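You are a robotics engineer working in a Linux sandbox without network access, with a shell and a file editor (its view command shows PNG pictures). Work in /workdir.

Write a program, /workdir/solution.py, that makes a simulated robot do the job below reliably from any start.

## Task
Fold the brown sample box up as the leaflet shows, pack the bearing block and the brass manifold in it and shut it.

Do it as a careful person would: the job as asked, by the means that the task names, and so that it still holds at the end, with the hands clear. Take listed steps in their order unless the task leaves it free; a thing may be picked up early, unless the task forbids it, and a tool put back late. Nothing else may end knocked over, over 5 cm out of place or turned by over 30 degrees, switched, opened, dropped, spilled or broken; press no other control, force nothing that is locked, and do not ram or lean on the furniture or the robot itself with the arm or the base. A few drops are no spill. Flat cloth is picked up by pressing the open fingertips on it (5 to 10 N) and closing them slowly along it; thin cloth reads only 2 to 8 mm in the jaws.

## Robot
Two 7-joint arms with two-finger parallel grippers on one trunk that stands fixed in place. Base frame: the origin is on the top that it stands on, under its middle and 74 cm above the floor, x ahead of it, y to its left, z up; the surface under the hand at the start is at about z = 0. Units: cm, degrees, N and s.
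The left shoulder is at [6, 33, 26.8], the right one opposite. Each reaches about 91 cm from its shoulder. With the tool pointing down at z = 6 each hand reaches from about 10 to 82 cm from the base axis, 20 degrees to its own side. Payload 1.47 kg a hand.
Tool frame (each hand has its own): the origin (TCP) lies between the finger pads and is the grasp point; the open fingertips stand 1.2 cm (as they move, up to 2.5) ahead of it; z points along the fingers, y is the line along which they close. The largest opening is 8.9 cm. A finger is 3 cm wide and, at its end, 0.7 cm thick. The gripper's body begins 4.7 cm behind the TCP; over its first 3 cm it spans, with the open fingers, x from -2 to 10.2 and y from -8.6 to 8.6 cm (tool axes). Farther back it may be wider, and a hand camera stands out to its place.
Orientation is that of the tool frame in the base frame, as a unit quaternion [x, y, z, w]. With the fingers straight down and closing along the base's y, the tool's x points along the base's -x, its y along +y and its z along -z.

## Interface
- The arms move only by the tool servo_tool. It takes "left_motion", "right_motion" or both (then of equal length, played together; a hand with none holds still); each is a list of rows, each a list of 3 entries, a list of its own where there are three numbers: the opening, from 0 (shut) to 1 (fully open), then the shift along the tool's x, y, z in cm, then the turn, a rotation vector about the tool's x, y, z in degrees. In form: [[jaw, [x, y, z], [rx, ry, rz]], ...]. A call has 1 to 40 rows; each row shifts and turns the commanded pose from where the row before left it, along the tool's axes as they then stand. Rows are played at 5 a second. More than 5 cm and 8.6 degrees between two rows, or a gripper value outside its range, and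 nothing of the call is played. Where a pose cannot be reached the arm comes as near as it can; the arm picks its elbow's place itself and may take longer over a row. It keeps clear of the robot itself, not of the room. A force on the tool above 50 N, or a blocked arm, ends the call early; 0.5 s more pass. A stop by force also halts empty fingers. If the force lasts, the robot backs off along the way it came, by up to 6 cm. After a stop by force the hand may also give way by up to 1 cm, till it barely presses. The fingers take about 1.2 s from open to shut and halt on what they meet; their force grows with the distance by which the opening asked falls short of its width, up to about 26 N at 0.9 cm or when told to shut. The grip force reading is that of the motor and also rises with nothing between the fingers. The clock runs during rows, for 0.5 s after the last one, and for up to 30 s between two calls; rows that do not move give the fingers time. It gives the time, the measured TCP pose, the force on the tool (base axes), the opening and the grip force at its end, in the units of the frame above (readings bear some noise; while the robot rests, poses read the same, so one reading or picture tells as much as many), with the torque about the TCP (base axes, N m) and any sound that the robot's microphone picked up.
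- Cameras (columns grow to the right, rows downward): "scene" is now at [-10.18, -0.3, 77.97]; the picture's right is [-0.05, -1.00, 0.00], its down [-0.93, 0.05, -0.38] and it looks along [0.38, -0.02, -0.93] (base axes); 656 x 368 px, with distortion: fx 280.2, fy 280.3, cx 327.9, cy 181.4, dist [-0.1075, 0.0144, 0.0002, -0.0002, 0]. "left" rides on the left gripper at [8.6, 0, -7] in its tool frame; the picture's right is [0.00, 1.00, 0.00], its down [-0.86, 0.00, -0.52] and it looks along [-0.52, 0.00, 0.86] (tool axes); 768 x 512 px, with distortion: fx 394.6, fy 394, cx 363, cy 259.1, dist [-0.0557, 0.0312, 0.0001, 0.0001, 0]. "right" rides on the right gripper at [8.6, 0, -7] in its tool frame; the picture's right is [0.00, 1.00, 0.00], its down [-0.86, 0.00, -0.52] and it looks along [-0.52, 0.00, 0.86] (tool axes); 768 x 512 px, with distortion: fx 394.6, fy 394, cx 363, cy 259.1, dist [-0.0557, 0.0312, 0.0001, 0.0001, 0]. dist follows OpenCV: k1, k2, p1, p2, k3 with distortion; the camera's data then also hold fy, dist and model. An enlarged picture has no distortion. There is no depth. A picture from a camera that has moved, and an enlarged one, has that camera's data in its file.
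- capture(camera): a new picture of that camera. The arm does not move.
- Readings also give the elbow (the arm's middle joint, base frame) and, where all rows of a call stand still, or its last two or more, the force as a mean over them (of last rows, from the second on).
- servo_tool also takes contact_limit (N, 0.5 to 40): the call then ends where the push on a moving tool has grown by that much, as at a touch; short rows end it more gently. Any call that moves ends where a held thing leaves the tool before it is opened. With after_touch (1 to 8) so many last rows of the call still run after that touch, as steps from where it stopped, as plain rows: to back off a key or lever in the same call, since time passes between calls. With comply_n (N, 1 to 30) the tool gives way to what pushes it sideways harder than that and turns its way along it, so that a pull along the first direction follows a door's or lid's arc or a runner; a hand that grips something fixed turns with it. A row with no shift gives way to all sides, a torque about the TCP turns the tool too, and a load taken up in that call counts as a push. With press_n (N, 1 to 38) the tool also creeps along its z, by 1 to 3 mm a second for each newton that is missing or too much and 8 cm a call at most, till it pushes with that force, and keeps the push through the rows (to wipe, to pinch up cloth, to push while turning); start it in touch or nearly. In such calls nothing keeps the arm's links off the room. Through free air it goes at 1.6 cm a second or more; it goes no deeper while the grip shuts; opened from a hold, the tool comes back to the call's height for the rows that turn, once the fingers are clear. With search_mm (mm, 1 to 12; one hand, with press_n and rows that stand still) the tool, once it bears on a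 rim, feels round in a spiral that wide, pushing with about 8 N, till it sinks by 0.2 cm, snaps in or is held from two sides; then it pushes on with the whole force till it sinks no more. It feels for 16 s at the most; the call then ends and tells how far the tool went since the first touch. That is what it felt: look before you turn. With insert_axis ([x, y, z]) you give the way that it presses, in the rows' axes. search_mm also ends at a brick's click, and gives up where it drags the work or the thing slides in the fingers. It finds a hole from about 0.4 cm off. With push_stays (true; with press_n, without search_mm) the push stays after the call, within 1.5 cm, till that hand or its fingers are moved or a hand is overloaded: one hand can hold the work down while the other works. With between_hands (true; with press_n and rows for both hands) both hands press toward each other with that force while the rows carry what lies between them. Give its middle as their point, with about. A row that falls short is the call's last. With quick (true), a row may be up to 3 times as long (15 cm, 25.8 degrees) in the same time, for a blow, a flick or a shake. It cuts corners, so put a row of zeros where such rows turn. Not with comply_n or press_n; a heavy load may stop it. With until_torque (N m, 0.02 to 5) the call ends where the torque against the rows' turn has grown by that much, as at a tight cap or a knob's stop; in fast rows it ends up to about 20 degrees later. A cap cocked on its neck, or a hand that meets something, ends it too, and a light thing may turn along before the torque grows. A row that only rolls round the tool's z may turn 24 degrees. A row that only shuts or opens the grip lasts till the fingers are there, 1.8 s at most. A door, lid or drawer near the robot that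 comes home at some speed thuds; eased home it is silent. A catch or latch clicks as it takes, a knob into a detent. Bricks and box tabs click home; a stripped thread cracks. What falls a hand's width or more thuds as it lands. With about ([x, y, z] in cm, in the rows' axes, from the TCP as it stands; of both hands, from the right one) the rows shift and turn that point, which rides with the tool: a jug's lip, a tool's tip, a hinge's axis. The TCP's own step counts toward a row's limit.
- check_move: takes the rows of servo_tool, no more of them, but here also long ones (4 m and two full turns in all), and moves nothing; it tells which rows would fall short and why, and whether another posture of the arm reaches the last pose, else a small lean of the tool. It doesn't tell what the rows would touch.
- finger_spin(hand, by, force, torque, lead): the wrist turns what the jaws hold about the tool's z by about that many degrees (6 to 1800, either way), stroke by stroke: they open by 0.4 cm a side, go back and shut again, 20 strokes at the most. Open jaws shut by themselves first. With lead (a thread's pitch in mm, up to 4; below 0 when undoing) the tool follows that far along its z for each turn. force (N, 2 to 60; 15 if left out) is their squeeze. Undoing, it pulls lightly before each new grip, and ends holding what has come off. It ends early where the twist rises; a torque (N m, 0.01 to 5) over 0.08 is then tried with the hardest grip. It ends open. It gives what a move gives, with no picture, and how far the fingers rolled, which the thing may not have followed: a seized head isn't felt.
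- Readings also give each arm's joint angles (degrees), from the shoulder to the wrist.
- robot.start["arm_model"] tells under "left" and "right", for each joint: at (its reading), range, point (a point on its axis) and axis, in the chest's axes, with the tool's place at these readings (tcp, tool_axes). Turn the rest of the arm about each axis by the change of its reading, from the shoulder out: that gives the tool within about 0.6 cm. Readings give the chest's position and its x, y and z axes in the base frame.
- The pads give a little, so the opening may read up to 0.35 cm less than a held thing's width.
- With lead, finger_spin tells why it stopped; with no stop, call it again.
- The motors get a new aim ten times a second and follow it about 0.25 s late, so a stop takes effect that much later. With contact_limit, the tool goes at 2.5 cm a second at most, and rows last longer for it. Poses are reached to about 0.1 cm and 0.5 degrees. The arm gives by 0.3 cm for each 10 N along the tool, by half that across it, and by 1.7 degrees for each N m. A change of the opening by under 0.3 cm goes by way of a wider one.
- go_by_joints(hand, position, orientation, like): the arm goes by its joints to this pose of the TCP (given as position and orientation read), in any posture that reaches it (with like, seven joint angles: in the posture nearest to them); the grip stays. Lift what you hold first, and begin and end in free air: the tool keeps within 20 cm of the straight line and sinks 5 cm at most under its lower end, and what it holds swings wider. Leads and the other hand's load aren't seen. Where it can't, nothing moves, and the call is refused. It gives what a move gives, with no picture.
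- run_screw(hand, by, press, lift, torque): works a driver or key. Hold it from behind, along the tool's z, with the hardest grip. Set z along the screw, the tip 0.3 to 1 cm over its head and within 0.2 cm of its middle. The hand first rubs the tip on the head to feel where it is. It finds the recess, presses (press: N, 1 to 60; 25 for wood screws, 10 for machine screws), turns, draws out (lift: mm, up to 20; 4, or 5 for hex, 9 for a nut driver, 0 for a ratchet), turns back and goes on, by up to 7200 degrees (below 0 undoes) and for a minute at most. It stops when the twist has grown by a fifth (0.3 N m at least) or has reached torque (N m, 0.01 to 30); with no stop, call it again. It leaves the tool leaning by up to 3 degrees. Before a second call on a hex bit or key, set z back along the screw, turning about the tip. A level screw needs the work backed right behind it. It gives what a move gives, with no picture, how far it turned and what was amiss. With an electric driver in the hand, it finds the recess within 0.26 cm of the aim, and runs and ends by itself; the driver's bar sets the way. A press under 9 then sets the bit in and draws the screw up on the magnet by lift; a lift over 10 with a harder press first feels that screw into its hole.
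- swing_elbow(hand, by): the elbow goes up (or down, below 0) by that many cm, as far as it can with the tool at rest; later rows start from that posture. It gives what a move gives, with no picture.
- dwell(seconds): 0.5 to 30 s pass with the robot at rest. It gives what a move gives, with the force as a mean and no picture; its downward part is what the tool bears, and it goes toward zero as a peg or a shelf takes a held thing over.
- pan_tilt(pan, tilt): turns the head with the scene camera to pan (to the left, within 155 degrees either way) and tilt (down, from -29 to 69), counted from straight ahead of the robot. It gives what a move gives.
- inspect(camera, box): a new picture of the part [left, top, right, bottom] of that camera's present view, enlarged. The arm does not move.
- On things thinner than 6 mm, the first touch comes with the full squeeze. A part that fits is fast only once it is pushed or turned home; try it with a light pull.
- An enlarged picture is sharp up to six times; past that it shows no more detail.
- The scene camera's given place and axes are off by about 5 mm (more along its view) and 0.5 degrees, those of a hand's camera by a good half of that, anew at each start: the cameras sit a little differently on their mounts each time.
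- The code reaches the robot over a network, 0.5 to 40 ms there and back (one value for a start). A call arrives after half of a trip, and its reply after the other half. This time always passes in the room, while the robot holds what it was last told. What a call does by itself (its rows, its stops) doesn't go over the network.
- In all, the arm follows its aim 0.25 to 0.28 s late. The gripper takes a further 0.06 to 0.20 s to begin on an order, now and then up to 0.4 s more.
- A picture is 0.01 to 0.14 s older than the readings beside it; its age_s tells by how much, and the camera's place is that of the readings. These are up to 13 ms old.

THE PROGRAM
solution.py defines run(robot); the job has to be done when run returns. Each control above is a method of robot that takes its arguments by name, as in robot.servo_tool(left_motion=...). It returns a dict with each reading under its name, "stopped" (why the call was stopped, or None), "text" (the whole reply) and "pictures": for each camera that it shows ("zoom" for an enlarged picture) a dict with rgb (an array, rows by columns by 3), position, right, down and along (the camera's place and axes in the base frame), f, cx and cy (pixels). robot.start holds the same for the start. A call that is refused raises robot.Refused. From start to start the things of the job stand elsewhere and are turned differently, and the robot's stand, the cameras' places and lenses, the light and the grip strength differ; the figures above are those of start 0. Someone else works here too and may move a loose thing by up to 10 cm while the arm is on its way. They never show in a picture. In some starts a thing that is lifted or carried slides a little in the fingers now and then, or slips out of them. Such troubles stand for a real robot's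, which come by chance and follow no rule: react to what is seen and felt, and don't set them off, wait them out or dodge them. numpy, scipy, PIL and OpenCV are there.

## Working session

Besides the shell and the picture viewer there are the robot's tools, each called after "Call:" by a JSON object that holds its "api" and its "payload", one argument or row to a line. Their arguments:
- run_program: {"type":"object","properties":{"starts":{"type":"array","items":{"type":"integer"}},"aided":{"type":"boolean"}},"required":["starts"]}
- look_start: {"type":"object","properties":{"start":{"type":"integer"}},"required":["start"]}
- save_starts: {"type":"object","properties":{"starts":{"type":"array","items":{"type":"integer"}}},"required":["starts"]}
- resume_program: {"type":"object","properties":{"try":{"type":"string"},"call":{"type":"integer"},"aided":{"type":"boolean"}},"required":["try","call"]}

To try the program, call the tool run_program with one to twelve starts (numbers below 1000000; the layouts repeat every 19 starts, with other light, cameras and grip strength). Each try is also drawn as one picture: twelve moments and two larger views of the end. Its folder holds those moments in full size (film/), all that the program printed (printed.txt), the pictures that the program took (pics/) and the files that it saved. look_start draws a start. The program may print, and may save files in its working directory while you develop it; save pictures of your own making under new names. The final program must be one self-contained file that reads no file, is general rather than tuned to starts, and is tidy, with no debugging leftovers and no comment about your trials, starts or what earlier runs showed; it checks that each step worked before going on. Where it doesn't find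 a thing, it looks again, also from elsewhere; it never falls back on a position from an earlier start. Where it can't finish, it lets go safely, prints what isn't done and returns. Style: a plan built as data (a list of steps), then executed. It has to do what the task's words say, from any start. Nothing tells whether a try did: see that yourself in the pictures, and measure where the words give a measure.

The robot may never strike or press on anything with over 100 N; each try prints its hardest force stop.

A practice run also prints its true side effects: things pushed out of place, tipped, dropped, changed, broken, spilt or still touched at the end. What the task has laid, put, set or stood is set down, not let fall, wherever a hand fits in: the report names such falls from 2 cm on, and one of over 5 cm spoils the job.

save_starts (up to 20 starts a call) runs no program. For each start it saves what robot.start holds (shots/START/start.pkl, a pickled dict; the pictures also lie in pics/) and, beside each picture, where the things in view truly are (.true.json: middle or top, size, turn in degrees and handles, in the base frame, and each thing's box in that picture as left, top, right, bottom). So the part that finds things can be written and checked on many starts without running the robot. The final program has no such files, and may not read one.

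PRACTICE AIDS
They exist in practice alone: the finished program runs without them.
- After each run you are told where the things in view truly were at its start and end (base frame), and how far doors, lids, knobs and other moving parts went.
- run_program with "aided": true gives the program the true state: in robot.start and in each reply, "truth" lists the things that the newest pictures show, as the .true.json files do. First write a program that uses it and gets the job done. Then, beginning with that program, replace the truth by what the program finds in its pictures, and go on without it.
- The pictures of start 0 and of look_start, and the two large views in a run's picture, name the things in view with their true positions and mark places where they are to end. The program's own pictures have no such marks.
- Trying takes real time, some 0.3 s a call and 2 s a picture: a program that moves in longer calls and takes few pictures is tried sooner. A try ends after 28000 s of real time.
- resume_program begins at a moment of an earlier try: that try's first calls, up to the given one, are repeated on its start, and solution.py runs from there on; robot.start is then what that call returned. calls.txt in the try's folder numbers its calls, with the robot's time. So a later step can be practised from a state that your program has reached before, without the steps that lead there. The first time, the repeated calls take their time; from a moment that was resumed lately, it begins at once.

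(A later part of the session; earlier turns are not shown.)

```bash
cd /workdir; ls; ls src dev; wc -l src/*.py; cat src/a_geom.py
```

```text
dev
pics
runs
shots
solution.py
src
start0
v
dev:
build.py
dry.py
e1.py
e10.py
e11.py
e12.py
e13.py
e14.py
e15.py
e16.py
e17.py
e18.py
e19.py
e2.py
e20.py
e3.py
e4.py
e5.py
e6.py
e7.py
e8.py
e9.py
kin0.py
lib0.py
lib1.py
mk.sh
pr.sh
prim.py
prim2.py
sheet.py
survey_sheet.py
t.py
t2.py
t3.py
t4.py
tv1.py
tv2.py
tv3.py
vis.py
vlib.py

src:
a_geom.py
b_vision.py
c_arm.py
d_table.py
e_moves.py
f_fold.py
g_job.py
x1.py
z_dev.py
  176 src/a_geom.py
  274 src/b_vision.py
  212 src/c_arm.py
  137 src/d_table.py
  233 src/e_moves.py
  399 src/f_fold.py
  182 src/g_job.py
   12 src/x1.py
   63 src/z_dev.py
 1688 total
"""Folds the sample box as its leaflet shows, packs the bearing block and the manifold, and shuts it.

Units are cm, degrees and N. The box frame has its origin on the table under the middle of the box's
bottom, y toward the lid and x toward the side wall that is far from the robot while the box is folded.
The job is the list PLAN at the end of this file.
"""
import re
from collections import namedtuple
from itertools import product

import cv2
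import numpy as np
from scipy.optimize import least_squares
from scipy.spatial import ConvexHull
from scipy.spatial.transform import Rotation


class Trouble(Exception):
    """A step did not go as meant."""


# ---------------------------------------------------------------- geometry

X, Y, Z = np.eye(3)
OPEN = 8.89                      # widest opening of the jaws
TIP = np.array([0, 0, 2.45])     # end of the shut fingers, in the tool frame
FINGER_END = 0.65                # thickness of a finger at its end
CAMERA = np.array([8.6, 0, -7])  # a hand's camera, in the tool frame
CAMERA_PITCH = 31.1              # angle between that camera and the fingers

Pose = namedtuple('Pose', 'p R opening', defaults=[None])


def sind(a):
    return np.sin(np.radians(a))


def cosd(a):
    return np.cos(np.radians(a))


def wrap(a, period=360):
    return (a + period / 2) % period - period / 2


def unit(v):
    return np.asarray(v, float) / np.linalg.norm(v)


def heading(azimuth):
    return np.array([cosd(azimuth), sind(azimuth), 0])


def azimuth(v):
    return np.degrees(np.arctan2(v[1], v[0]))


def turn(axis, angle):
    return Rotation.from_rotvec(unit(axis) * np.radians(angle)).as_matrix()


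def tool_axes(z, x):
    z = unit(z)
    x = unit(x - z * (x @ z))
    return np.column_stack([x, np.cross(z, x), z])


def down(camera, lean=0, toward=0):
    """Fingers down, the camera on the side of one azimuth, the wrist leaning toward another."""
    return turn(heading(toward + 90), lean) @ tool_axes(-Z, heading(camera))


def finger_reach(opening):
    """How far the fingertips stand ahead of the TCP."""
    return np.sqrt(5.5 ** 2 - (0.49 * opening - 0.81) ** 2) - 3.0


def pad_end(R, side, opening):
    """In the tool frame, the end of the pad of the finger that lies toward side."""
    return np.array([0, np.sign(R[:, 1] @ side) * opening / 2, finger_reach(opening)])


def between(a, b, count):
    """Evenly spaced values after a, up to and with b."""
    return np.linspace(a, b, count + 1)[1:]


def raised(pose, height):
    return pose._replace(p=np.r_[pose.p[:2], max(height, pose.p[2])])


def backed(pose, distance):
    return pose._replace(p=pose.p - distance * pose.R[:, 2])


def divide(way, step, swivel):
    """The way after its first pose, as poses that lie no more than a step and a swivel apart."""
    last, poses = way[0], []
    for pose in way[1:]:
        opening = last.opening if pose.opening is None else pose.opening
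        spin = Rotation.from_matrix(last.R.T @ pose.R).as_rotvec()
        rows = max(np.linalg.norm(pose.p - last.p) / step, np.degrees(np.linalg.norm(spin)) / swivel)
        for part in between(0, 1, max(1, int(np.ceil(rows - 1e-6)))):
            R = last.R @ Rotation.from_rotvec(spin * part).as_matrix()
            poses.append(Pose(last.p + part * (pose.p - last.p), R, opening))
        last = poses[-1]
    return poses


def through(keys, count):
    """Rows of values that run evenly through the key rows, count of them from each to the next."""
    return [row for a, b in zip(keys, keys[1:]) for row in between(a, b, count)]


class Place(namedtuple('Place', 'x y yaw')):
    """A frame that lies on the table."""

    @property
    def origin(self):
        return np.array([self.x, self.y, 0.0])

    @property
    def axes(self):
        c, s = cosd(self.yaw), sind(self.yaw)
        return np.array([[c, -s, 0], [s, c, 0], [0, 0, 1]])

    def world(self, points):
        return np.asarray(points, float) @ self.axes.T + self.origin

    def local(self, points):
        return (np.asarray(points, float) - self.origin) @ self.axes

    def tool(self, point, R, tool_point=TIP, opening=None):
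        """The pose that brings a point of the tool, turned as R, to a point of this frame."""
        R = self.axes @ R
        return Pose(self.world(point) - R @ tool_point, R, opening)

    def toward(self, other, part):
        return Place(self.x + part * (other.x - self.x), self.y + part * (other.y - self.y),
                     self.yaw + part * wrap(other.yaw - self.yaw))

    def moved(self, x, y, yaw=0):
        return Place(*self.world((x, y, 0))[:2], self.yaw + yaw)

    def near(self, other, distance, angle):
        return self.distance(other) < distance and abs(wrap(self.yaw - other.yaw)) < angle

    def distance(self, other):
        return np.hypot(self.x - other.x, self.y - other.y)


BASE = Place(0, 0, 0)


def rectangle(x0, x1, y0, y1):
    return [(x0, y0), (x1, y0), (x1, y1), (x0, y1)]


def at_height(points, z):
    return np.array([(x, y, z) for x, y in points], float)


def footprint(corners, grid, margin=0.0):
    """Which points of the grid lie under these convex parts, or within a margin of them."""
    covered = np.zeros(grid.shape[:-1], bool)
    for part in corners:
        sides = ConvexHull(part[:, :2], qhull_options='QJ').equations
        covered |= (grid[..., :2] @ sides[:, :2].T + sides[:, 2]).max(axis=-1) < margin
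    return covered


def grid_of(x0, x1, y0, y1, pitch):
    x, y = np.meshgrid(np.arange(x0, x1, pitch), np.arange(y0, y1, pitch), indexing='ij')
    return np.dstack([x, y, 0 * x])
```

```bash
cd /workdir; cat src/b_vision.py
```

```text
# ---------------------------------------------------------------- the things

Panel = namedtuple('Panel', 'outline parent hinge out', defaults=[None, (0, 0), 0])


class Shape:
    """Flat convex panels of one colour. Each hinges on its parent and lies toward the azimuth out when flat."""

    def __init__(self, colour, panels, low, high, grain, period=360):
        self.colour, self.panels, self.grain, self.period = colour, panels, grain, period
        self.corners, self.rims, self.within, self.without = {}, {}, {}, {}
        for name, panel in panels.items():
            self.corners[name] = np.vstack([at_height(panel.outline, z) for z in (low, high)])
            ends = at_height(panel.outline, 0)
            rim = [(a + part * (b - a), unit(b - a)) for a, b in zip(ends, np.roll(ends, 1, axis=0))
                   for part in np.linspace(0, 1, int(np.linalg.norm(b - a) / (0.7 * grain)) + 2)[1:-1]]
            points, along = np.array(rim).transpose(1, 0, 2)
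            self.rims[name] = np.stack([points + low * Z, points + high * Z, points + low * Z + 0.1 * along], axis=1)
            outward = np.cross(along, Z)
            outward *= grain * np.sign(((points - ends.mean(axis=0)) * outward).sum(axis=1, keepdims=True))
            self.within[name] = np.vstack([points - outward + z * Z for z in (low, high)])
            self.without[name] = np.vstack([points + 1.3 * outward + z * Z for z in (low, high)])
        for name, points in self.without.items():
            self.without[name] = points[~footprint(self.corners.values(), points, grain / 2)]

    def posed(self, parts, place, angles):
        """Points given for each flat panel, where they lie with the hinges at these angles."""
        frames = {None: (place.axes, place.origin)}
        for name, panel in self.panels.items():
            R, shift = frames[panel.parent]
            if angles.get(name):
                hinge, swing = np.r_[panel.hinge, CARD / 2], turn(heading(panel.out - 90), angles[name])
                R, shift = R @ swing, shift + R @ (hinge - swing @ hinge)
            frames[name] = R, shift
        return [parts[name] @ frames[name][0].T + frames[name][1] for name in parts]


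class Thing:
    """A shape where it was last seen; home is where it was first found."""

    def __init__(self, name, shape, angles=(), place=None):
        self.name, self.shape, self.angles = name, shape, dict(angles)
        self.place = self.home = place

    def corners(self, place=None):
        return self.shape.posed(self.shape.corners, place or self.place, self.angles)

    def swept(self, to):
        """Points whose hull covers the thing on its straight way to a place."""
        return np.vstack([part for share in (0, 0.33, 0.67, 1) for part in self.corners(self.place.toward(to, share))])

    def rim(self, place=None, angles=None):
        return np.vstack(self.shape.posed(self.shape.rims, place or self.place, angles or self.angles))


def blank_panels():
    panels = {
        'bottom': Panel(rectangle(-8.65, 8.65, -8.15, 8.15), None, (0, 8.15), -90),
        'front': Panel(rectangle(-8.45, 8.45, -13.7, -8.15), 'bottom', (0, -8.15), -90),
        'strip': Panel(rectangle(-8.35, 8.35, -14.4, -13.7), 'front', (0, -13.7), -90),
        'inner': Panel([(-7.95, -19.6), (7.95, -19.6), (8.3, -14.4), (-8.3, -14.4)], 'strip', (0, -14.4), -90),
        'back': Panel(rectangle(-8.1, 8.1, 8.15, 13.7), None, (0, 8.15), 90),
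        'lid': Panel(rectangle(-8.2, 8.2, 13.7, 28.9), 'back', (0, 13.7), 90),
        'flap': Panel([(-7.55, 28.9), (7.55, 28.9), (6.4, 33.4), (-6.4, 33.4)], 'lid', (0, 28.9), 90)}
    ear = np.array([(8.8, 7.85), (13.75, 7.85), (13.75, 12), (12.75, 13.9), (8.8, 13.9)])
    wing = np.array([(8.2, 14.4), (10.2, 15.3), (11.9, 17.3), (12.65, 19.5), (12.65, 26.4), (8.2, 28.1)])
    for side, s in (('far', 1), ('near', -1)):
        panels[f'{side} wall'] = Panel(rectangle(8.65 * s, 13.9 * s, -8.1, 8.1), 'bottom', (8.65 * s, 0), 90 - 90 * s)
        panels[f'{side} wing'] = Panel(wing * (s, 1), 'lid', (8.2 * s, 0), 90 - 90 * s)
        for end, e in (('back', 1), ('front', -1)):
            panels[f'{side} {end} ear'] = Panel(ear * (s, e), f'{side} wall', (0, 7.85 * e), 90 * e)
    return panels


def brick(colour, length, width, low, high, grain=0.5):
    return Shape(colour, {'body': Panel(rectangle(-length / 2, length / 2, -width / 2, width / 2))}, low, high, grain, 180)


CARD = 0.3
AGREED = 0.7                     # share of a silhouette that has to agree with the views
BLANK = Shape('card', blank_panels(), 0, CARD, 1.1)
BLOCK = brick('pale', 8.4, 4.4, 0, 1.7)
MANIFOLD = brick('pale', 6.0, 3.2, 0, 1.7)
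STAPLER = brick('red', 14.6, 3.4, 3.4, 5.2)
RAIL = brick('blue', 1.0, 100, 0, 8, 1.0)
LEAFLET = Shape('pale', {'foot': Panel(rectangle(-9.5, 9.7, -21, 21)),
                         'board': Panel(rectangle(-9.5, 21, -21, 21), 'foot', (-9.5, 0))}, 0, CARD, 1.4)
POST = brick('pale', 10, 9, 0, 70, 5)
FOOT = Shape('pale', {'body': Panel([7 * heading(azimuth)[:2] for azimuth in range(0, 360, 45)])}, 0, 20, 3)


# ---------------------------------------------------------------- seeing

def ramp(value, zero, one):
    return np.clip((value - zero) / (one - zero), 0, 1)


def sample(image, pixels):
    u, v = (np.float32(np.atleast_2d(pixels[..., i])) for i in (0, 1))
    return cv2.remap(image, u, v, cv2.INTER_LINEAR).reshape(pixels.shape[:-1])


class Camera:
    """What is learnt of a camera: the table's tint in it, and how it sits on its mount (shift and turn)."""

    def __init__(self, name):
        self.name, self.tint, self.mount = name, None, np.zeros(6)
        self.trust = 0.2 if name == 'scene' else 1.0


class View:
    """One picture. For each colour, its score is 1 where that shows, -1 on its background and 0 where neither does."""

    def __init__(self, camera, picture):
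        self.camera, self.position = camera, np.array(picture['position'])
        self.axes = np.column_stack([picture['right'], picture['down'], picture['along']])
        self.focal, self.centre = np.array([picture['f'], picture['fy']]), np.array([picture['cx'], picture['cy']])
        self.distortion = picture['dist'][:2]
        rgb = cv2.GaussianBlur(np.float32(picture['rgb']), (0, 0), 0.7)
        logs, light = np.log(rgb + 4), rgb[..., 1]
        tints = logs[..., ::2] - logs[..., 1:2]
        if camera.tint is None:
            pixels = self.project(grid_of(10, 45, -25, 35, 1))
            seen = np.dstack([sample(tints[..., i].copy(), pixels) for i in (0, 1)])
            camera.tint = np.median(seen[np.abs(seen[..., 0] + 0.32) < 0.12], axis=0)
        red, blue = np.float32(tints - camera.tint).transpose(2, 0, 1)
        lit = ramp(rgb.max(axis=2), 35, 50)
        ground = lit * ramp(np.hypot(np.maximum(red, 0), blue), 0.13, 0.05)
        table = ground * ramp(red, -0.14, -0.08)
        brownish = lit * ramp(np.abs(blue + 0.55 * np.maximum(red, 0) + 0.03), 0.16, 0.11) * ramp(light, 240, 220)
        glare = ramp(light / (np.vdot(light, table) + 1e4) * (table.sum() + 70), 1.5, 1.7)
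        crimson = lit * ramp(red, 0.5, 0.7) * ramp(blue, -0.3, -0.2)
        steel = lit * ramp(blue - 0.7 * red, 0.06, 0.12) * ramp(blue, 0.05, 0.1)
        others = np.maximum.reduce([ground, brownish * (1 - glare), crimson, steel])
        self.scores = {'card': brownish * (2 * ramp(red, 0.05, 0.29) - 1), 'red': 2 * crimson - 1, 'blue': steel - ground,
                       'pale': ramp(light, 45, 70) * (1 - others) - others, 'table': table}

    def project(self, points, mount=None):
        mount = self.camera.mount if mount is None else mount
        local = (points - self.position) @ (self.axes @ Rotation.from_rotvec(np.radians(mount[3:])).as_matrix()) - mount[:3]
        flat = np.clip(local[..., :2] / np.maximum(local[..., 2:], 0.5), -4, 4)
        radius = np.minimum((flat ** 2).sum(axis=-1, keepdims=True), 2.5)
        return flat * (1 + radius * (self.distortion[0] + radius * self.distortion[1])) * self.focal + self.centre

    def cover(self, rims):
        """Which pixels these panels would fill."""
        mask = np.zeros(self.scores['card'].shape, np.float32)
        for rim in rims:
            cv2.fillConvexPoly(mask, cv2.convexHull(np.int32(16 * self.project(rim.reshape(-1, 3)))), 1, shift=4)
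        return mask

    def silhouette(self, thing, angles=None):
        shape, angles = thing.shape, angles or thing.angles
        rims = shape.posed(shape.rims, thing.place, angles)
        corners = shape.posed(shape.corners, thing.place, angles)
        return self.cover(np.vstack([rim[:, :2].reshape(-1, 3), ends]) for rim, ends in zip(rims, corners))

    def edges(self, thing, reach):
        """For the points of the thing's rim that lie on its silhouette, the edge found within reach of each."""
        rim, mask = thing.rim(), self.silhouette(thing)
        low, high, ahead = self.project(rim).transpose(1, 0, 2)
        normal = (ahead - low)[:, ::-1] * (1, -1)
        normal /= np.linalg.norm(normal, axis=1, keepdims=True) + 1e-9
        middle, spare = (low + high) / 2, np.abs(((high - low) * normal).sum(axis=1, keepdims=True)) / 2 + 2
        outward = sample(mask, middle - spare * normal) - sample(mask, middle + spare * normal)
        normal *= np.sign(outward)[:, None]
        face = np.int32(((high - low) * normal).sum(axis=1) > 0)
        pixel = np.where(face[:, None], high, low)
        inside = ((pixel > 6) & (pixel < np.array(mask.shape[::-1]) - 6)).all(axis=1)
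        index = np.flatnonzero((np.abs(outward) > 0.9) & inside)
        if len(index) == 0:
            return Edges(index, index, np.zeros((0, 2)), np.zeros((0, 2)), np.zeros(0), 0, 0)
        face, pixel, normal = face[index], pixel[index], normal[index]
        size = (rim[index, 0] - self.position) @ self.axes[:, 2] / self.focal[0]
        span = int(np.clip(reach / np.median(size), 2, 50))
        steps = np.arange(-span - 3, span + 4)
        profile = sample(self.scores[thing.shape.colour], pixel[:, None] + steps[:, None] * normal[:, None])
        window = np.lib.stride_tricks.sliding_window_view(profile, 7, axis=1)
        step = window[..., :2].mean(axis=2) - window[..., 5:].mean(axis=2)
        best = (step - 0.4 * np.abs(steps[3:-3]) / span).argmax(axis=1)
        rows = np.arange(len(index))
        offset = best - span + window[rows, best, 1:6].sum(axis=1) / 2
        found = step[rows, best] > 1.3
        right = found & (np.abs(offset) * size < 0.25 + size)
        wrong = ~right & ((profile[:, 0] < -0.5) | (profile[:, -1] > 0.5))
        return Edges(index[found], face[found], (pixel + offset[:, None] * normal)[found], normal[found],
                     size[found], right.sum(), wrong.sum())


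Edges = namedtuple('Edges', 'index face pixel normal size right wrong')


def fit(thing, views, hinges=(), cameras=(), reaches=(1.5, 0.8, 0.4)):
    """Lays the thing's silhouette on the edges in the views by its place, these hinges and these cameras' mounts.

    Returns the share of the silhouette that agrees with the views, 0 if too little of it shows.
    """
    def unpack(values):
        mounts = dict(zip(cameras, values[3 + len(hinges):].reshape(-1, 6)))
        return Place(*values[:3]), {**thing.angles, **dict(zip(hinges, values[3:]))}, mounts

    def misses(values):
        place, angles, mounts = unpack(values)
        rim = thing.rim(place, angles)
        return np.concatenate([(values - prior) * stiffness] + [
            ((view.project(rim[e.index, e.face], mounts.get(view.camera)) - e.pixel) * e.normal).sum(axis=1)
            * e.size * view.camera.trust for view, e in zip(views, edges)])

    values = np.concatenate([thing.place, [thing.angles.get(name, 0) for name in hinges]] + [c.mount for c in cameras])
    stiffness = np.r_[0.05, 0.05, 0.02, np.full(len(hinges), 0.004), np.full(6 * len(cameras), 0.3)]
    prior = np.r_[values[:3 + len(hinges)], np.zeros(6 * len(cameras))]
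    for reach in reaches:
        edges = [view.edges(thing, reach) for view in views]
        values = least_squares(misses, values, loss='soft_l1', f_scale=0.08, x_scale=0.05 / np.minimum(stiffness, 0.05), max_nfev=6).x
        thing.place, thing.angles, mounts = unpack(values)
        for camera, mount in mounts.items():
            camera.mount = mount
    edges = [view.edges(thing, 0.4) for view in views]
    right, wrong = (sum(getattr(e, count) * view.camera.trust for view, e in zip(views, edges)) for count in ('right', 'wrong'))
    return right / (right + wrong) if sum(e.right for e in edges) >= min(30, 0.4 * len(thing.rim())) else 0


def guess_hinge(thing, views, hinge):
    """Sets the hinge roughly to the angle at which the silhouette covers the thing's colour best."""
    def cover(angle):
        return sum(np.vdot(view.silhouette(thing, {**thing.angles, hinge: angle}), view.scores[thing.shape.colour])
                   for view in views) - 2 * abs(angle - thing.angles.get(hinge, 0))
    thing.angles = {**thing.angles, hinge: max([thing.angles.get(hinge, 0), *range(0, 111, 10)], key=cover)}


def search(thing, views, area, yaws, hidden=()):
    """The likeliest places in the area (x0, x1, y0, y1): a view shows the thing's colour there and its background around."""
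    shape = thing.shape
    body, ring = (np.vstack(shape.posed(points, BASE, thing.angles)) for points in (shape.within, shape.without))
    pick = np.random.default_rng(0).permutation
    body, ring = pick(body)[:80], pick(ring)[:80]
    points, weights = np.vstack([body, ring]), np.r_[np.full(len(body), 1 / len(body)), np.full(len(ring), -1 / len(ring))]
    levels, pitch = np.round(points[:, 2].clip(0) / 0.85) * 0.85, shape.grain
    pad = int(np.linalg.norm(points, axis=1).max() / pitch) + 2
    grid = grid_of(area[0] - pad * pitch, area[1] + pad * pitch, area[2] - pad * pitch, area[3] + pad * pitch, pitch)
    rows, columns = np.array(grid.shape[:2]) - 2 * pad
    found = []
    for view in views:
        score = view.scores[shape.colour].copy()
        for other in hidden:
            score[cv2.dilate(view.silhouette(other), np.ones((5, 5))) > 0] = 0
        plans = {z: sample(score, view.project(grid + z * Z)) for z in set(levels)}
        for yaw in yaws:
            total = np.zeros((rows, columns), np.float32)
            cells = np.int32(np.round(Place(0, 0, yaw).world(points)[:, :2] / pitch)) + pad
            for (i, j), z, weight in zip(cells, levels, np.float32(weights)):
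                total += weight * plans[z][i:i + rows, j:j + columns]
            i, j = np.unravel_index(total.argmax(), total.shape)
            found.append((total[i, j] + 0.2 * view.camera.trust, Place(*grid[i + pad, j + pad, :2], yaw), view))
    best = []
    for score, place, view in sorted(found, key=lambda entry: -entry[0]):
        if score > 0.6 and not any(view is seen_in and place.near(other, 3, 20) for _, other, seen_in in best):
            best.append((score, place, view))
    return best[:5]


def find(thing, views, area, yaws, hidden=(), hinges=()):
    """Searches for the thing and fits it. Returns whether it was found; if not, it stays where it was."""
    yaw, angles, fits = (thing.place or BASE).yaw, thing.angles, [(0, thing.place, thing.angles)]
    for score, place, view in search(thing, views, area, yaws, hidden):
        thing.place, thing.angles = place._replace(yaw=yaw + wrap(place.yaw - yaw, thing.shape.period)), angles
        share = fit(thing, [view], hinges, reaches=thing.shape.grain * np.array([2.5, 2, 1.5, 0.8]))
        if share > AGREED:
            fits.append((share + score / 2, thing.place, thing.angles))
            thing.share = getattr(thing, 'share', []) + [(round(share, 2), round(float(score), 2), view.camera.name[0], np.round(thing.place))]  #D
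    merit, thing.place, thing.angles = max(fits, key=lambda entry: entry[0])
    return merit > 0
```

```bash
cd /workdir; cat src/c_arm.py src/d_table.py
```

```text
# ---------------------------------------------------------------- arms

class Linkage:
    """The joints of one arm, to tell beforehand where it reaches and what it would touch."""

    def __init__(self, model, chest):
        self.zero = np.array(model['at'])
        self.low, self.high = np.array(model['range']).T + [[3], [-3]]
        self.points = np.array(model['point']) + chest
        self.axes = np.array([unit(axis) for axis in model['axis']])
        self.tcp = np.array(model['tcp']) + chest
        self.tool = Rotation.from_matrix(np.array(model['tool_axes']).T).as_matrix()
        self.foot = self.points[0] * [1, 1, 0]

    def forward(self, joints):
        """The tool's pose, and a point and the direction of each joint's axis."""
        turns = Rotation.from_rotvec(self.axes * np.radians(joints - self.zero)[:, None]).as_matrix()
        R, shift, points, axes = np.eye(3), np.zeros(3), np.empty((7, 3)), np.empty((7, 3))
        for i in range(7):
            points[i], axes[i] = R @ self.points[i] + shift, R @ self.axes[i]
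            R = R @ turns[i]
            shift = points[i] - R @ self.points[i]
        return Pose(R @ self.tcp + shift, R @ self.tool), points, axes

    def solve(self, pose, joints):
        """Joint angles near the given ones that reach the pose, or None."""
        for _ in range(30):
            now, points, axes = self.forward(joints)
            miss = np.r_[pose.p - now.p, 20 * Rotation.from_matrix(pose.R @ now.R.T).as_rotvec()]
            if np.linalg.norm(miss) < 0.05:
                return joints
            jacobian = np.vstack([np.cross(axes, now.p - points).T, 20 * axes.T])
            step = np.degrees(jacobian.T @ np.linalg.solve(jacobian @ jacobian.T + 2 * np.eye(6), miss))
            joints = np.clip(joints + step * min(1, 25 / np.abs(step).max()), self.low, self.high)
        return None

    def posture(self, pose):
        """Joint angles that reach the pose with the elbow up, or None."""
        bearing = azimuth(pose.p - 24.7 * pose.R[:, 2] - self.foot)
        seed = np.array([self.axes[0][2] * bearing, -10, 0, 120, 0, 70, 0])
        found = [self.solve(pose, seed + np.r_[np.zeros(6), roll]) for roll in (-120, 0, 120)]
        found = [joints for joints in found if joints is not None and abs(joints[2]) < 35]
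        return min(found, key=lambda joints: np.abs(joints - seed)[:6].sum(), default=None)

    def follow(self, poses, joints):
        """The joint angles all along the poses, starting from these, or None where one is out of reach."""
        along = []
        for pose in poses:
            joints = None if joints is None else self.solve(pose, joints)
            if joints is None or abs(joints[2]) > 60:
                return None
            along.append(joints)
        return along

    def balls(self, joints, opening):
        """Balls (x, y, z, radius) that cover the hand and the forearm."""
        pose, points, _ = self.forward(joints)
        hand = [(-3.3, 0, -10, 2.6), (5, 0, -9, 2.5), (9, 0, -8.2, 2.8)]
        hand += [(0, 0, z, 4.7) for z in (-16, -21, -25)]
        for side in (-1, 1):
            hand += [(x, side * (opening / 2 + 0.5), z, 0.8) for x in (-0.8, 0.8) for z in (1.3, -0.5)]
            hand += [(0, side * (3.4 + 0.4 * opening), -4.7, 1.7), (0, side * 2.2, -7.5, 3), (0, side * 2.2, -11.5, 3.2)]
        hand = np.array(hand)
        hand[:, :3] = hand[:, :3] @ pose.R.T + pose.p
        forearm = np.linspace(points[5], points[3], 6)[:4]
        return np.vstack([hand, np.c_[forearm, np.full(4, 5.0)]])


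class Rig:
    """The robot and its newest readings."""

    def __init__(self, robot):
        self.robot = robot
        self.readings = robot.start
        self.heard = ''
        self.left, self.right = self.hands = Hand(self, 'left'), Hand(self, 'right')

    def call(self, control, **arguments):
        try:
            self.readings = getattr(self.robot, control)(**arguments)
        except self.robot.Refused as refusal:
            raise Trouble(f'{control} was refused: {refusal}')
        self.heard += self.readings.get('heard') or ''
        note(self.readings)  #D
        if self.readings['stopped']:
            for hand in self.hands:
                hand.take_aim_from_readings()
        return self.readings['stopped']

    def play(self, ways, step=4.5, swivel=8.0, rest=0, carrying=False, **options):
        """Moves the hands together along their ways. Returns whether a touch ended that early."""
        ways = {hand: divide([hand.aim, *way], step, swivel) for hand, way in ways.items()}
        count = max(len(way) for way in ways.values()) + rest
        for hand, way in ways.items():
            way += (way[-1:] or [hand.aim]) * (count - len(way))
        while any(ways.values()):
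            aims = {hand: [hand.aim] for hand in self.hands}
            rows = {f'{hand.name}_motion': [hand.row_to(pose) for pose in way[:40]] for hand, way in ways.items()}
            stopped = self.call('servo_tool', **rows, **options)
            if 'out of reach' in self.readings['text']:
                for hand in ways:
                    hand.take_aim_from_readings()
                raise Trouble('a pose was out of reach')
            if stopped and 'left the tool' in stopped:
                if carrying:
                    raise Trouble('what was held slipped from the fingers')
                row = re.search(r'row (\d+)', self.readings['text'])
                aims.update({hand: way[int(row.group(1)) if row else 1:] or way[-1:] for hand, way in ways.items()})
                return self.play(aims, step + 0.1, swivel + 0.1, **options)
            if stopped and 'contact_limit' in options:
                return True
            if stopped:
                raise Trouble(stopped)
            ways = {hand: way[40:] for hand, way in ways.items()}
        return False


class Hand:
    """One arm with its gripper; aim is the pose that it was last told."""

    def __init__(self, rig, name):
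        self.rig, self.name = rig, name
        self.side = 1 if name == 'left' else -1
        self.arm = Linkage(rig.readings['arm_model'][name], np.array(rig.readings['chest position']))
        self.aim = self.pose._replace(opening=min(OPEN, self.width))
        self.loaded = False

    def reading(self, what):
        return np.array(self.rig.readings[f'{self.name}_{what}'], float)

    @property
    def pose(self):
        return Pose(self.reading('position'), Rotation.from_quat(self.reading('orientation')).as_matrix())

    @property
    def width(self):
        return float(self.reading('gripper_width'))

    @property
    def force(self):
        return self.reading('mean force' if f'{self.name}_mean force' in self.rig.readings else 'contact_force')

    def at(self, tool_point):
        return self.pose.p + self.pose.R @ tool_point

    def take_aim_from_readings(self):
        self.aim = self.pose._replace(opening=self.aim.opening)

    def row_to(self, pose):
        last, self.aim = self.aim, pose
        return [float(np.clip(pose.opening / OPEN, 0, 1)), (last.R.T @ (pose.p - last.p)).tolist(),
                np.degrees(Rotation.from_matrix(last.R.T @ pose.R).as_rotvec()).tolist()]

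    def move(self, *way, **options):
        return self.rig.play({self: way}, **options)

    def shift(self, by, **options):
        return self.move(self.aim._replace(p=self.aim.p + by), **options)

    def grip(self, opening):
        self.move(self.aim._replace(opening=opening))
        if opening > self.width + 0.5:
            self.move(rest=4)

    def travel(self, pose, height=37):
        """Goes to a pose in free air by way of a height that clears what stands on the table, and keeps the elbow up."""
        if np.linalg.norm(self.aim.p - pose.p) < 2 and np.trace(self.aim.R.T @ pose.R) > 2.99:
            return
        risen, above = raised(self.aim, height), raised(pose, height)
        if abs(self.reading('joint angles')[2]) > 35:
            self.move(risen)
            self.rig.call('swing_elbow', hand=self.name, by=30)
            show(self, 'elbow')  #D
        if self.arm.follow(divide([self.aim, risen, above, pose], 8, 20), self.reading('joint angles')):
            self.move(risen, above, pose)
            return
        risen, above = raised(risen, 37), raised(above, 37)
        joints = self.arm.posture(above)
        if joints is None:
            raise Trouble(f'the {self.name} arm does not reach {pose.p.round()}')
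        self.move(risen)
        log('   by joints', self.name, self.reading('joint angles').round(), joints.round())  #D
        stopped = self.rig.call('go_by_joints', hand=self.name, position=above.p.tolist(),
                                orientation=Rotation.from_matrix(above.R).as_quat().tolist(), like=joints.tolist())
        if stopped:
            raise Trouble(stopped)
        self.aim = above._replace(opening=self.aim.opening)
        self.move(pose)

    def let_go(self):
        """Sets down what the hand carries, frees what it grips and draws back."""
        if self.loaded and self.width > 1:
            self.shift(-self.aim.p[2] * Z, step=1, contact_limit=5)
        self.loaded = False
        if self.width > self.aim.opening + 0.15:
            self.grip(min(OPEN, self.width + 2))
        if self.aim.p[2] < 24:
            self.move(backed(self.aim, 6), raised(backed(self.aim, 6), 24), step=3)

    def bear_down(self, newtons):
        """Presses straight down, without pushing sideways, on what the fingertips touch."""
        for _ in range(7):
            miss = newtons * Z - self.force
            if abs(miss[2]) < 2 and np.hypot(*miss[:2]) < 2:
                return
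            self.shift(-miss * [0.045, 0.045, 0.027], step=0.3, rest=3)
            if self.force[2] < 2:
                break
        if self.force[2] < 0.7 * newtons:
            raise Trouble(f'the {self.name} hand found nothing to press on')


# ---------------------------------------------------------------- the table

LOOKOUTS = [(33, 42, 56), (60, 17, 54), (44, 58, 50), (28, 18, 56)]    # of the left camera; the right one's are mirrored
REACHED = (-10, 72, -70, 75)                                           # the area that is searched


class Table:
    """What is known of the table and of the things on it."""

    def __init__(self, rig):
        self.rig = rig
        self.cameras = {name: Camera(name) for name in ('scene', 'left', 'right')}
        self.leaflet, self.rail, self.box = Thing('leaflet', LEAFLET, {'board': 60}), Thing('rail', RAIL), Thing('box', BLANK)
        self.loose = Thing('stapler', STAPLER), Thing('bearing block', BLOCK), Thing('manifold', MANIFOLD)
        self.stapler, self.block, self.manifold = self.loose
        self.things = [self.leaflet, self.rail, self.box, *self.loose]
        self.stand = [Thing('post', POST, place=BASE)]
        self.stand += [Thing('foot', FOOT, place=Place(*hand.arm.foot[:2], 0)) for hand in rig.hands]
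        self.grid = grid_of(-20, 80, -80, 100, 1)
        self.bare = np.zeros(self.grid.shape[:2], bool)

    def views(self, *names):
        replies = {name: self.rig.robot.capture(camera=name) for name in names}
        for name in names: keep(replies[name], name)  #D
        views = [View(self.cameras[name], reply['pictures'][name]) for name, reply in replies.items()]
        for view in views:
            self.bare |= sample(view.scores['table'], view.project(self.grid)) > 0.7
        return views

    def look_out(self, hand, lookout=LOOKOUTS[0]):
        """Lifts the hand out of the way, its camera looking straight down."""
        R = down(0) @ turn(Y, CAMERA_PITCH)
        hand.travel(BASE.tool(np.multiply(lookout, (1, hand.side, 1)), R, CAMERA, 0))

    def survey(self, wanted, at_least=1):
        """Finds these things, looking from more places for as long as one of them is missing."""
        views, missing = [], [thing for thing in self.things if thing in wanted]
        for count, lookout in enumerate(LOOKOUTS, 1):
            for hand in sorted(self.rig.hands, key=lambda hand: -hand.side * hand.aim.p[1]):
                self.look_out(hand, lookout)
            views += self.views('left', 'right', 'scene') if count == 1 else self.views('left', 'right')
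            for thing in missing[:] if count >= at_least else []:
                yaws = range(-75, 76, 4) if thing in (self.leaflet, self.rail) else range(0, thing.shape.period, 8)
                if find(thing, views, REACHED, yaws, self.hiding(thing, missing)):
                    if thing not in self.loose:
                        fit(thing, views)
                    thing.home = thing.home or thing.place
                    missing.remove(thing)
                    told(thing)  #D
            if not missing:
                break
        for thing in (self.leaflet, *self.loose):
            if thing.place:
                self.bare |= footprint(thing.corners(), self.grid, 2)
        if missing:
            raise Trouble('could not find the ' + ' and the '.join(thing.name for thing in missing))

    def hiding(self, thing, missing=()):
        """The things that could be taken for this one."""
        others = [self.leaflet, self.block, self.manifold] if thing in self.loose else []
        return self.stand[1:] + [other for other in others if other is not thing and other not in missing]

    def follow(self, thing, views, hinges=()):
        """Fits the thing near where it was last seen. Returns whether it was found there."""
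        place, angles = thing.place, thing.angles
        share = fit(thing, views, hinges, reaches=(1.2, 0.7, 0.4))
        if share < 0.8 or (thing in self.loose and not thing.place.near(place, 1, 10)):
            thing.place, thing.angles = place, angles
            yaws = place.yaw + (np.arange(-90, 90, 10) if thing in self.loose else np.arange(-40, 41, 4))
            area = place.x - 14, place.x + 14, place.y - 14, place.y + 14
            if not find(thing, views, area, yaws, self.hiding(thing), hinges):
                log('   LOST', thing.name, '%.2f' % share)  #D
                return False
            fit(thing, views, hinges, reaches=(0.7, 0.4))
        told(thing, share)  #D
        return True

    def room_before(self, place):
        """How far ahead the table is free for folding with the leaflet at this place."""
        foot = self.leaflet.rim(place)[:, 0]
        return foot[(foot[:, 1] > -32) & (foot[:, 1] < 22), 0].min(initial=50)

    def place_of(self, station):
        return Place(min(station.x, self.room_before(self.leaflet.place) - station.room), station.y, 0)

    def solids(self, but=None, also=()):
        """The sides of the convex parts of all things but one, and where each part's sides begin."""
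        parts = list(also)
        for thing in self.things + self.stand:
            if thing is not but and thing.place:
                corners = thing.corners()
                parts += [np.vstack([corners[0], corners[0] * (1, 1, 0)])] if len(corners) == 1 else corners
        if but is not self.leaflet:
            parts.append(self.leaflet.place.world([(x, y, z) for y in (-13, 13) for x, z in ((-9.5, 0), (9.7, 0), (5, 25))]))
        sides = [ConvexHull(part).equations for part in parts]
        return np.vstack(sides), np.cumsum([0] + [len(part) for part in sides[:-1]])

    def clearance(self, hand, way, solids, load=()):
        """How near the arm, and balls given in its tool frame, come to the solids along the way; -inf if out of reach."""
        poses = way[:1] + divide(way, 5, 20)
        postures = hand.arm.follow(poses, hand.arm.posture(poses[0]))
        if postures is None:
            return -np.inf
        balls = [hand.arm.balls(joints, pose.opening) for joints, pose in zip(postures, poses)]
        balls += [np.r_[pose.p + pose.R @ ball[:3], ball[3]] for pose in poses for ball in load]
        balls, (sides, starts) = np.vstack(balls), solids
        return (np.maximum.reduceat(balls[:, :3] @ sides[:, :3].T + sides[:, 3], starts, axis=1).min(axis=1) - balls[:, 3]).min()

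    def spots(self, thing, zones, margin, turns=(0,)):
        """The places on the bare table where the thing keeps a margin to all zones, a choice with the nearest first."""
        room = cv2.distanceTransform(np.uint8(self.bare & ~footprint(zones, self.grid)), cv2.DIST_L2, 5)
        spots = []
        for yaw in thing.place.yaw + np.array(turns):
            outline = np.unique(np.int32(np.round(thing.rim(Place(0, 0, yaw))[::3, 0, :2])), axis=0)
            least = np.min([np.roll(room, -offset, axis=(0, 1)) for offset in outline], axis=0)
            spots += [Place(x, y, yaw) for x, y, _ in self.grid[::2, ::2][least[::2, ::2] > margin]]
        chosen = []
        for spot in sorted(spots, key=lambda spot: spot.distance(thing.place) + 0.05 * abs(spot.yaw - thing.place.yaw)):
            if len(chosen) < 30 and not any(spot.near(other, 5, 1) for other in chosen):
                chosen.append(spot)
        return chosen


def first_clear(options, what, wanted=1.0, least=-0.2):
    """Of (clearance, choice) pairs, the first choice that leaves the wanted room, else the roomiest."""
    best = least, None
    for clearance, choice in options:
        if clearance > wanted:
            return choice
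        if clearance > best[0]:
            best = clearance, choice
    if best[1] is None:
        raise Trouble(f'found no way to {what}')
    log('   tight %.2f to' % best[0], what)  #D
    return best[1]
```

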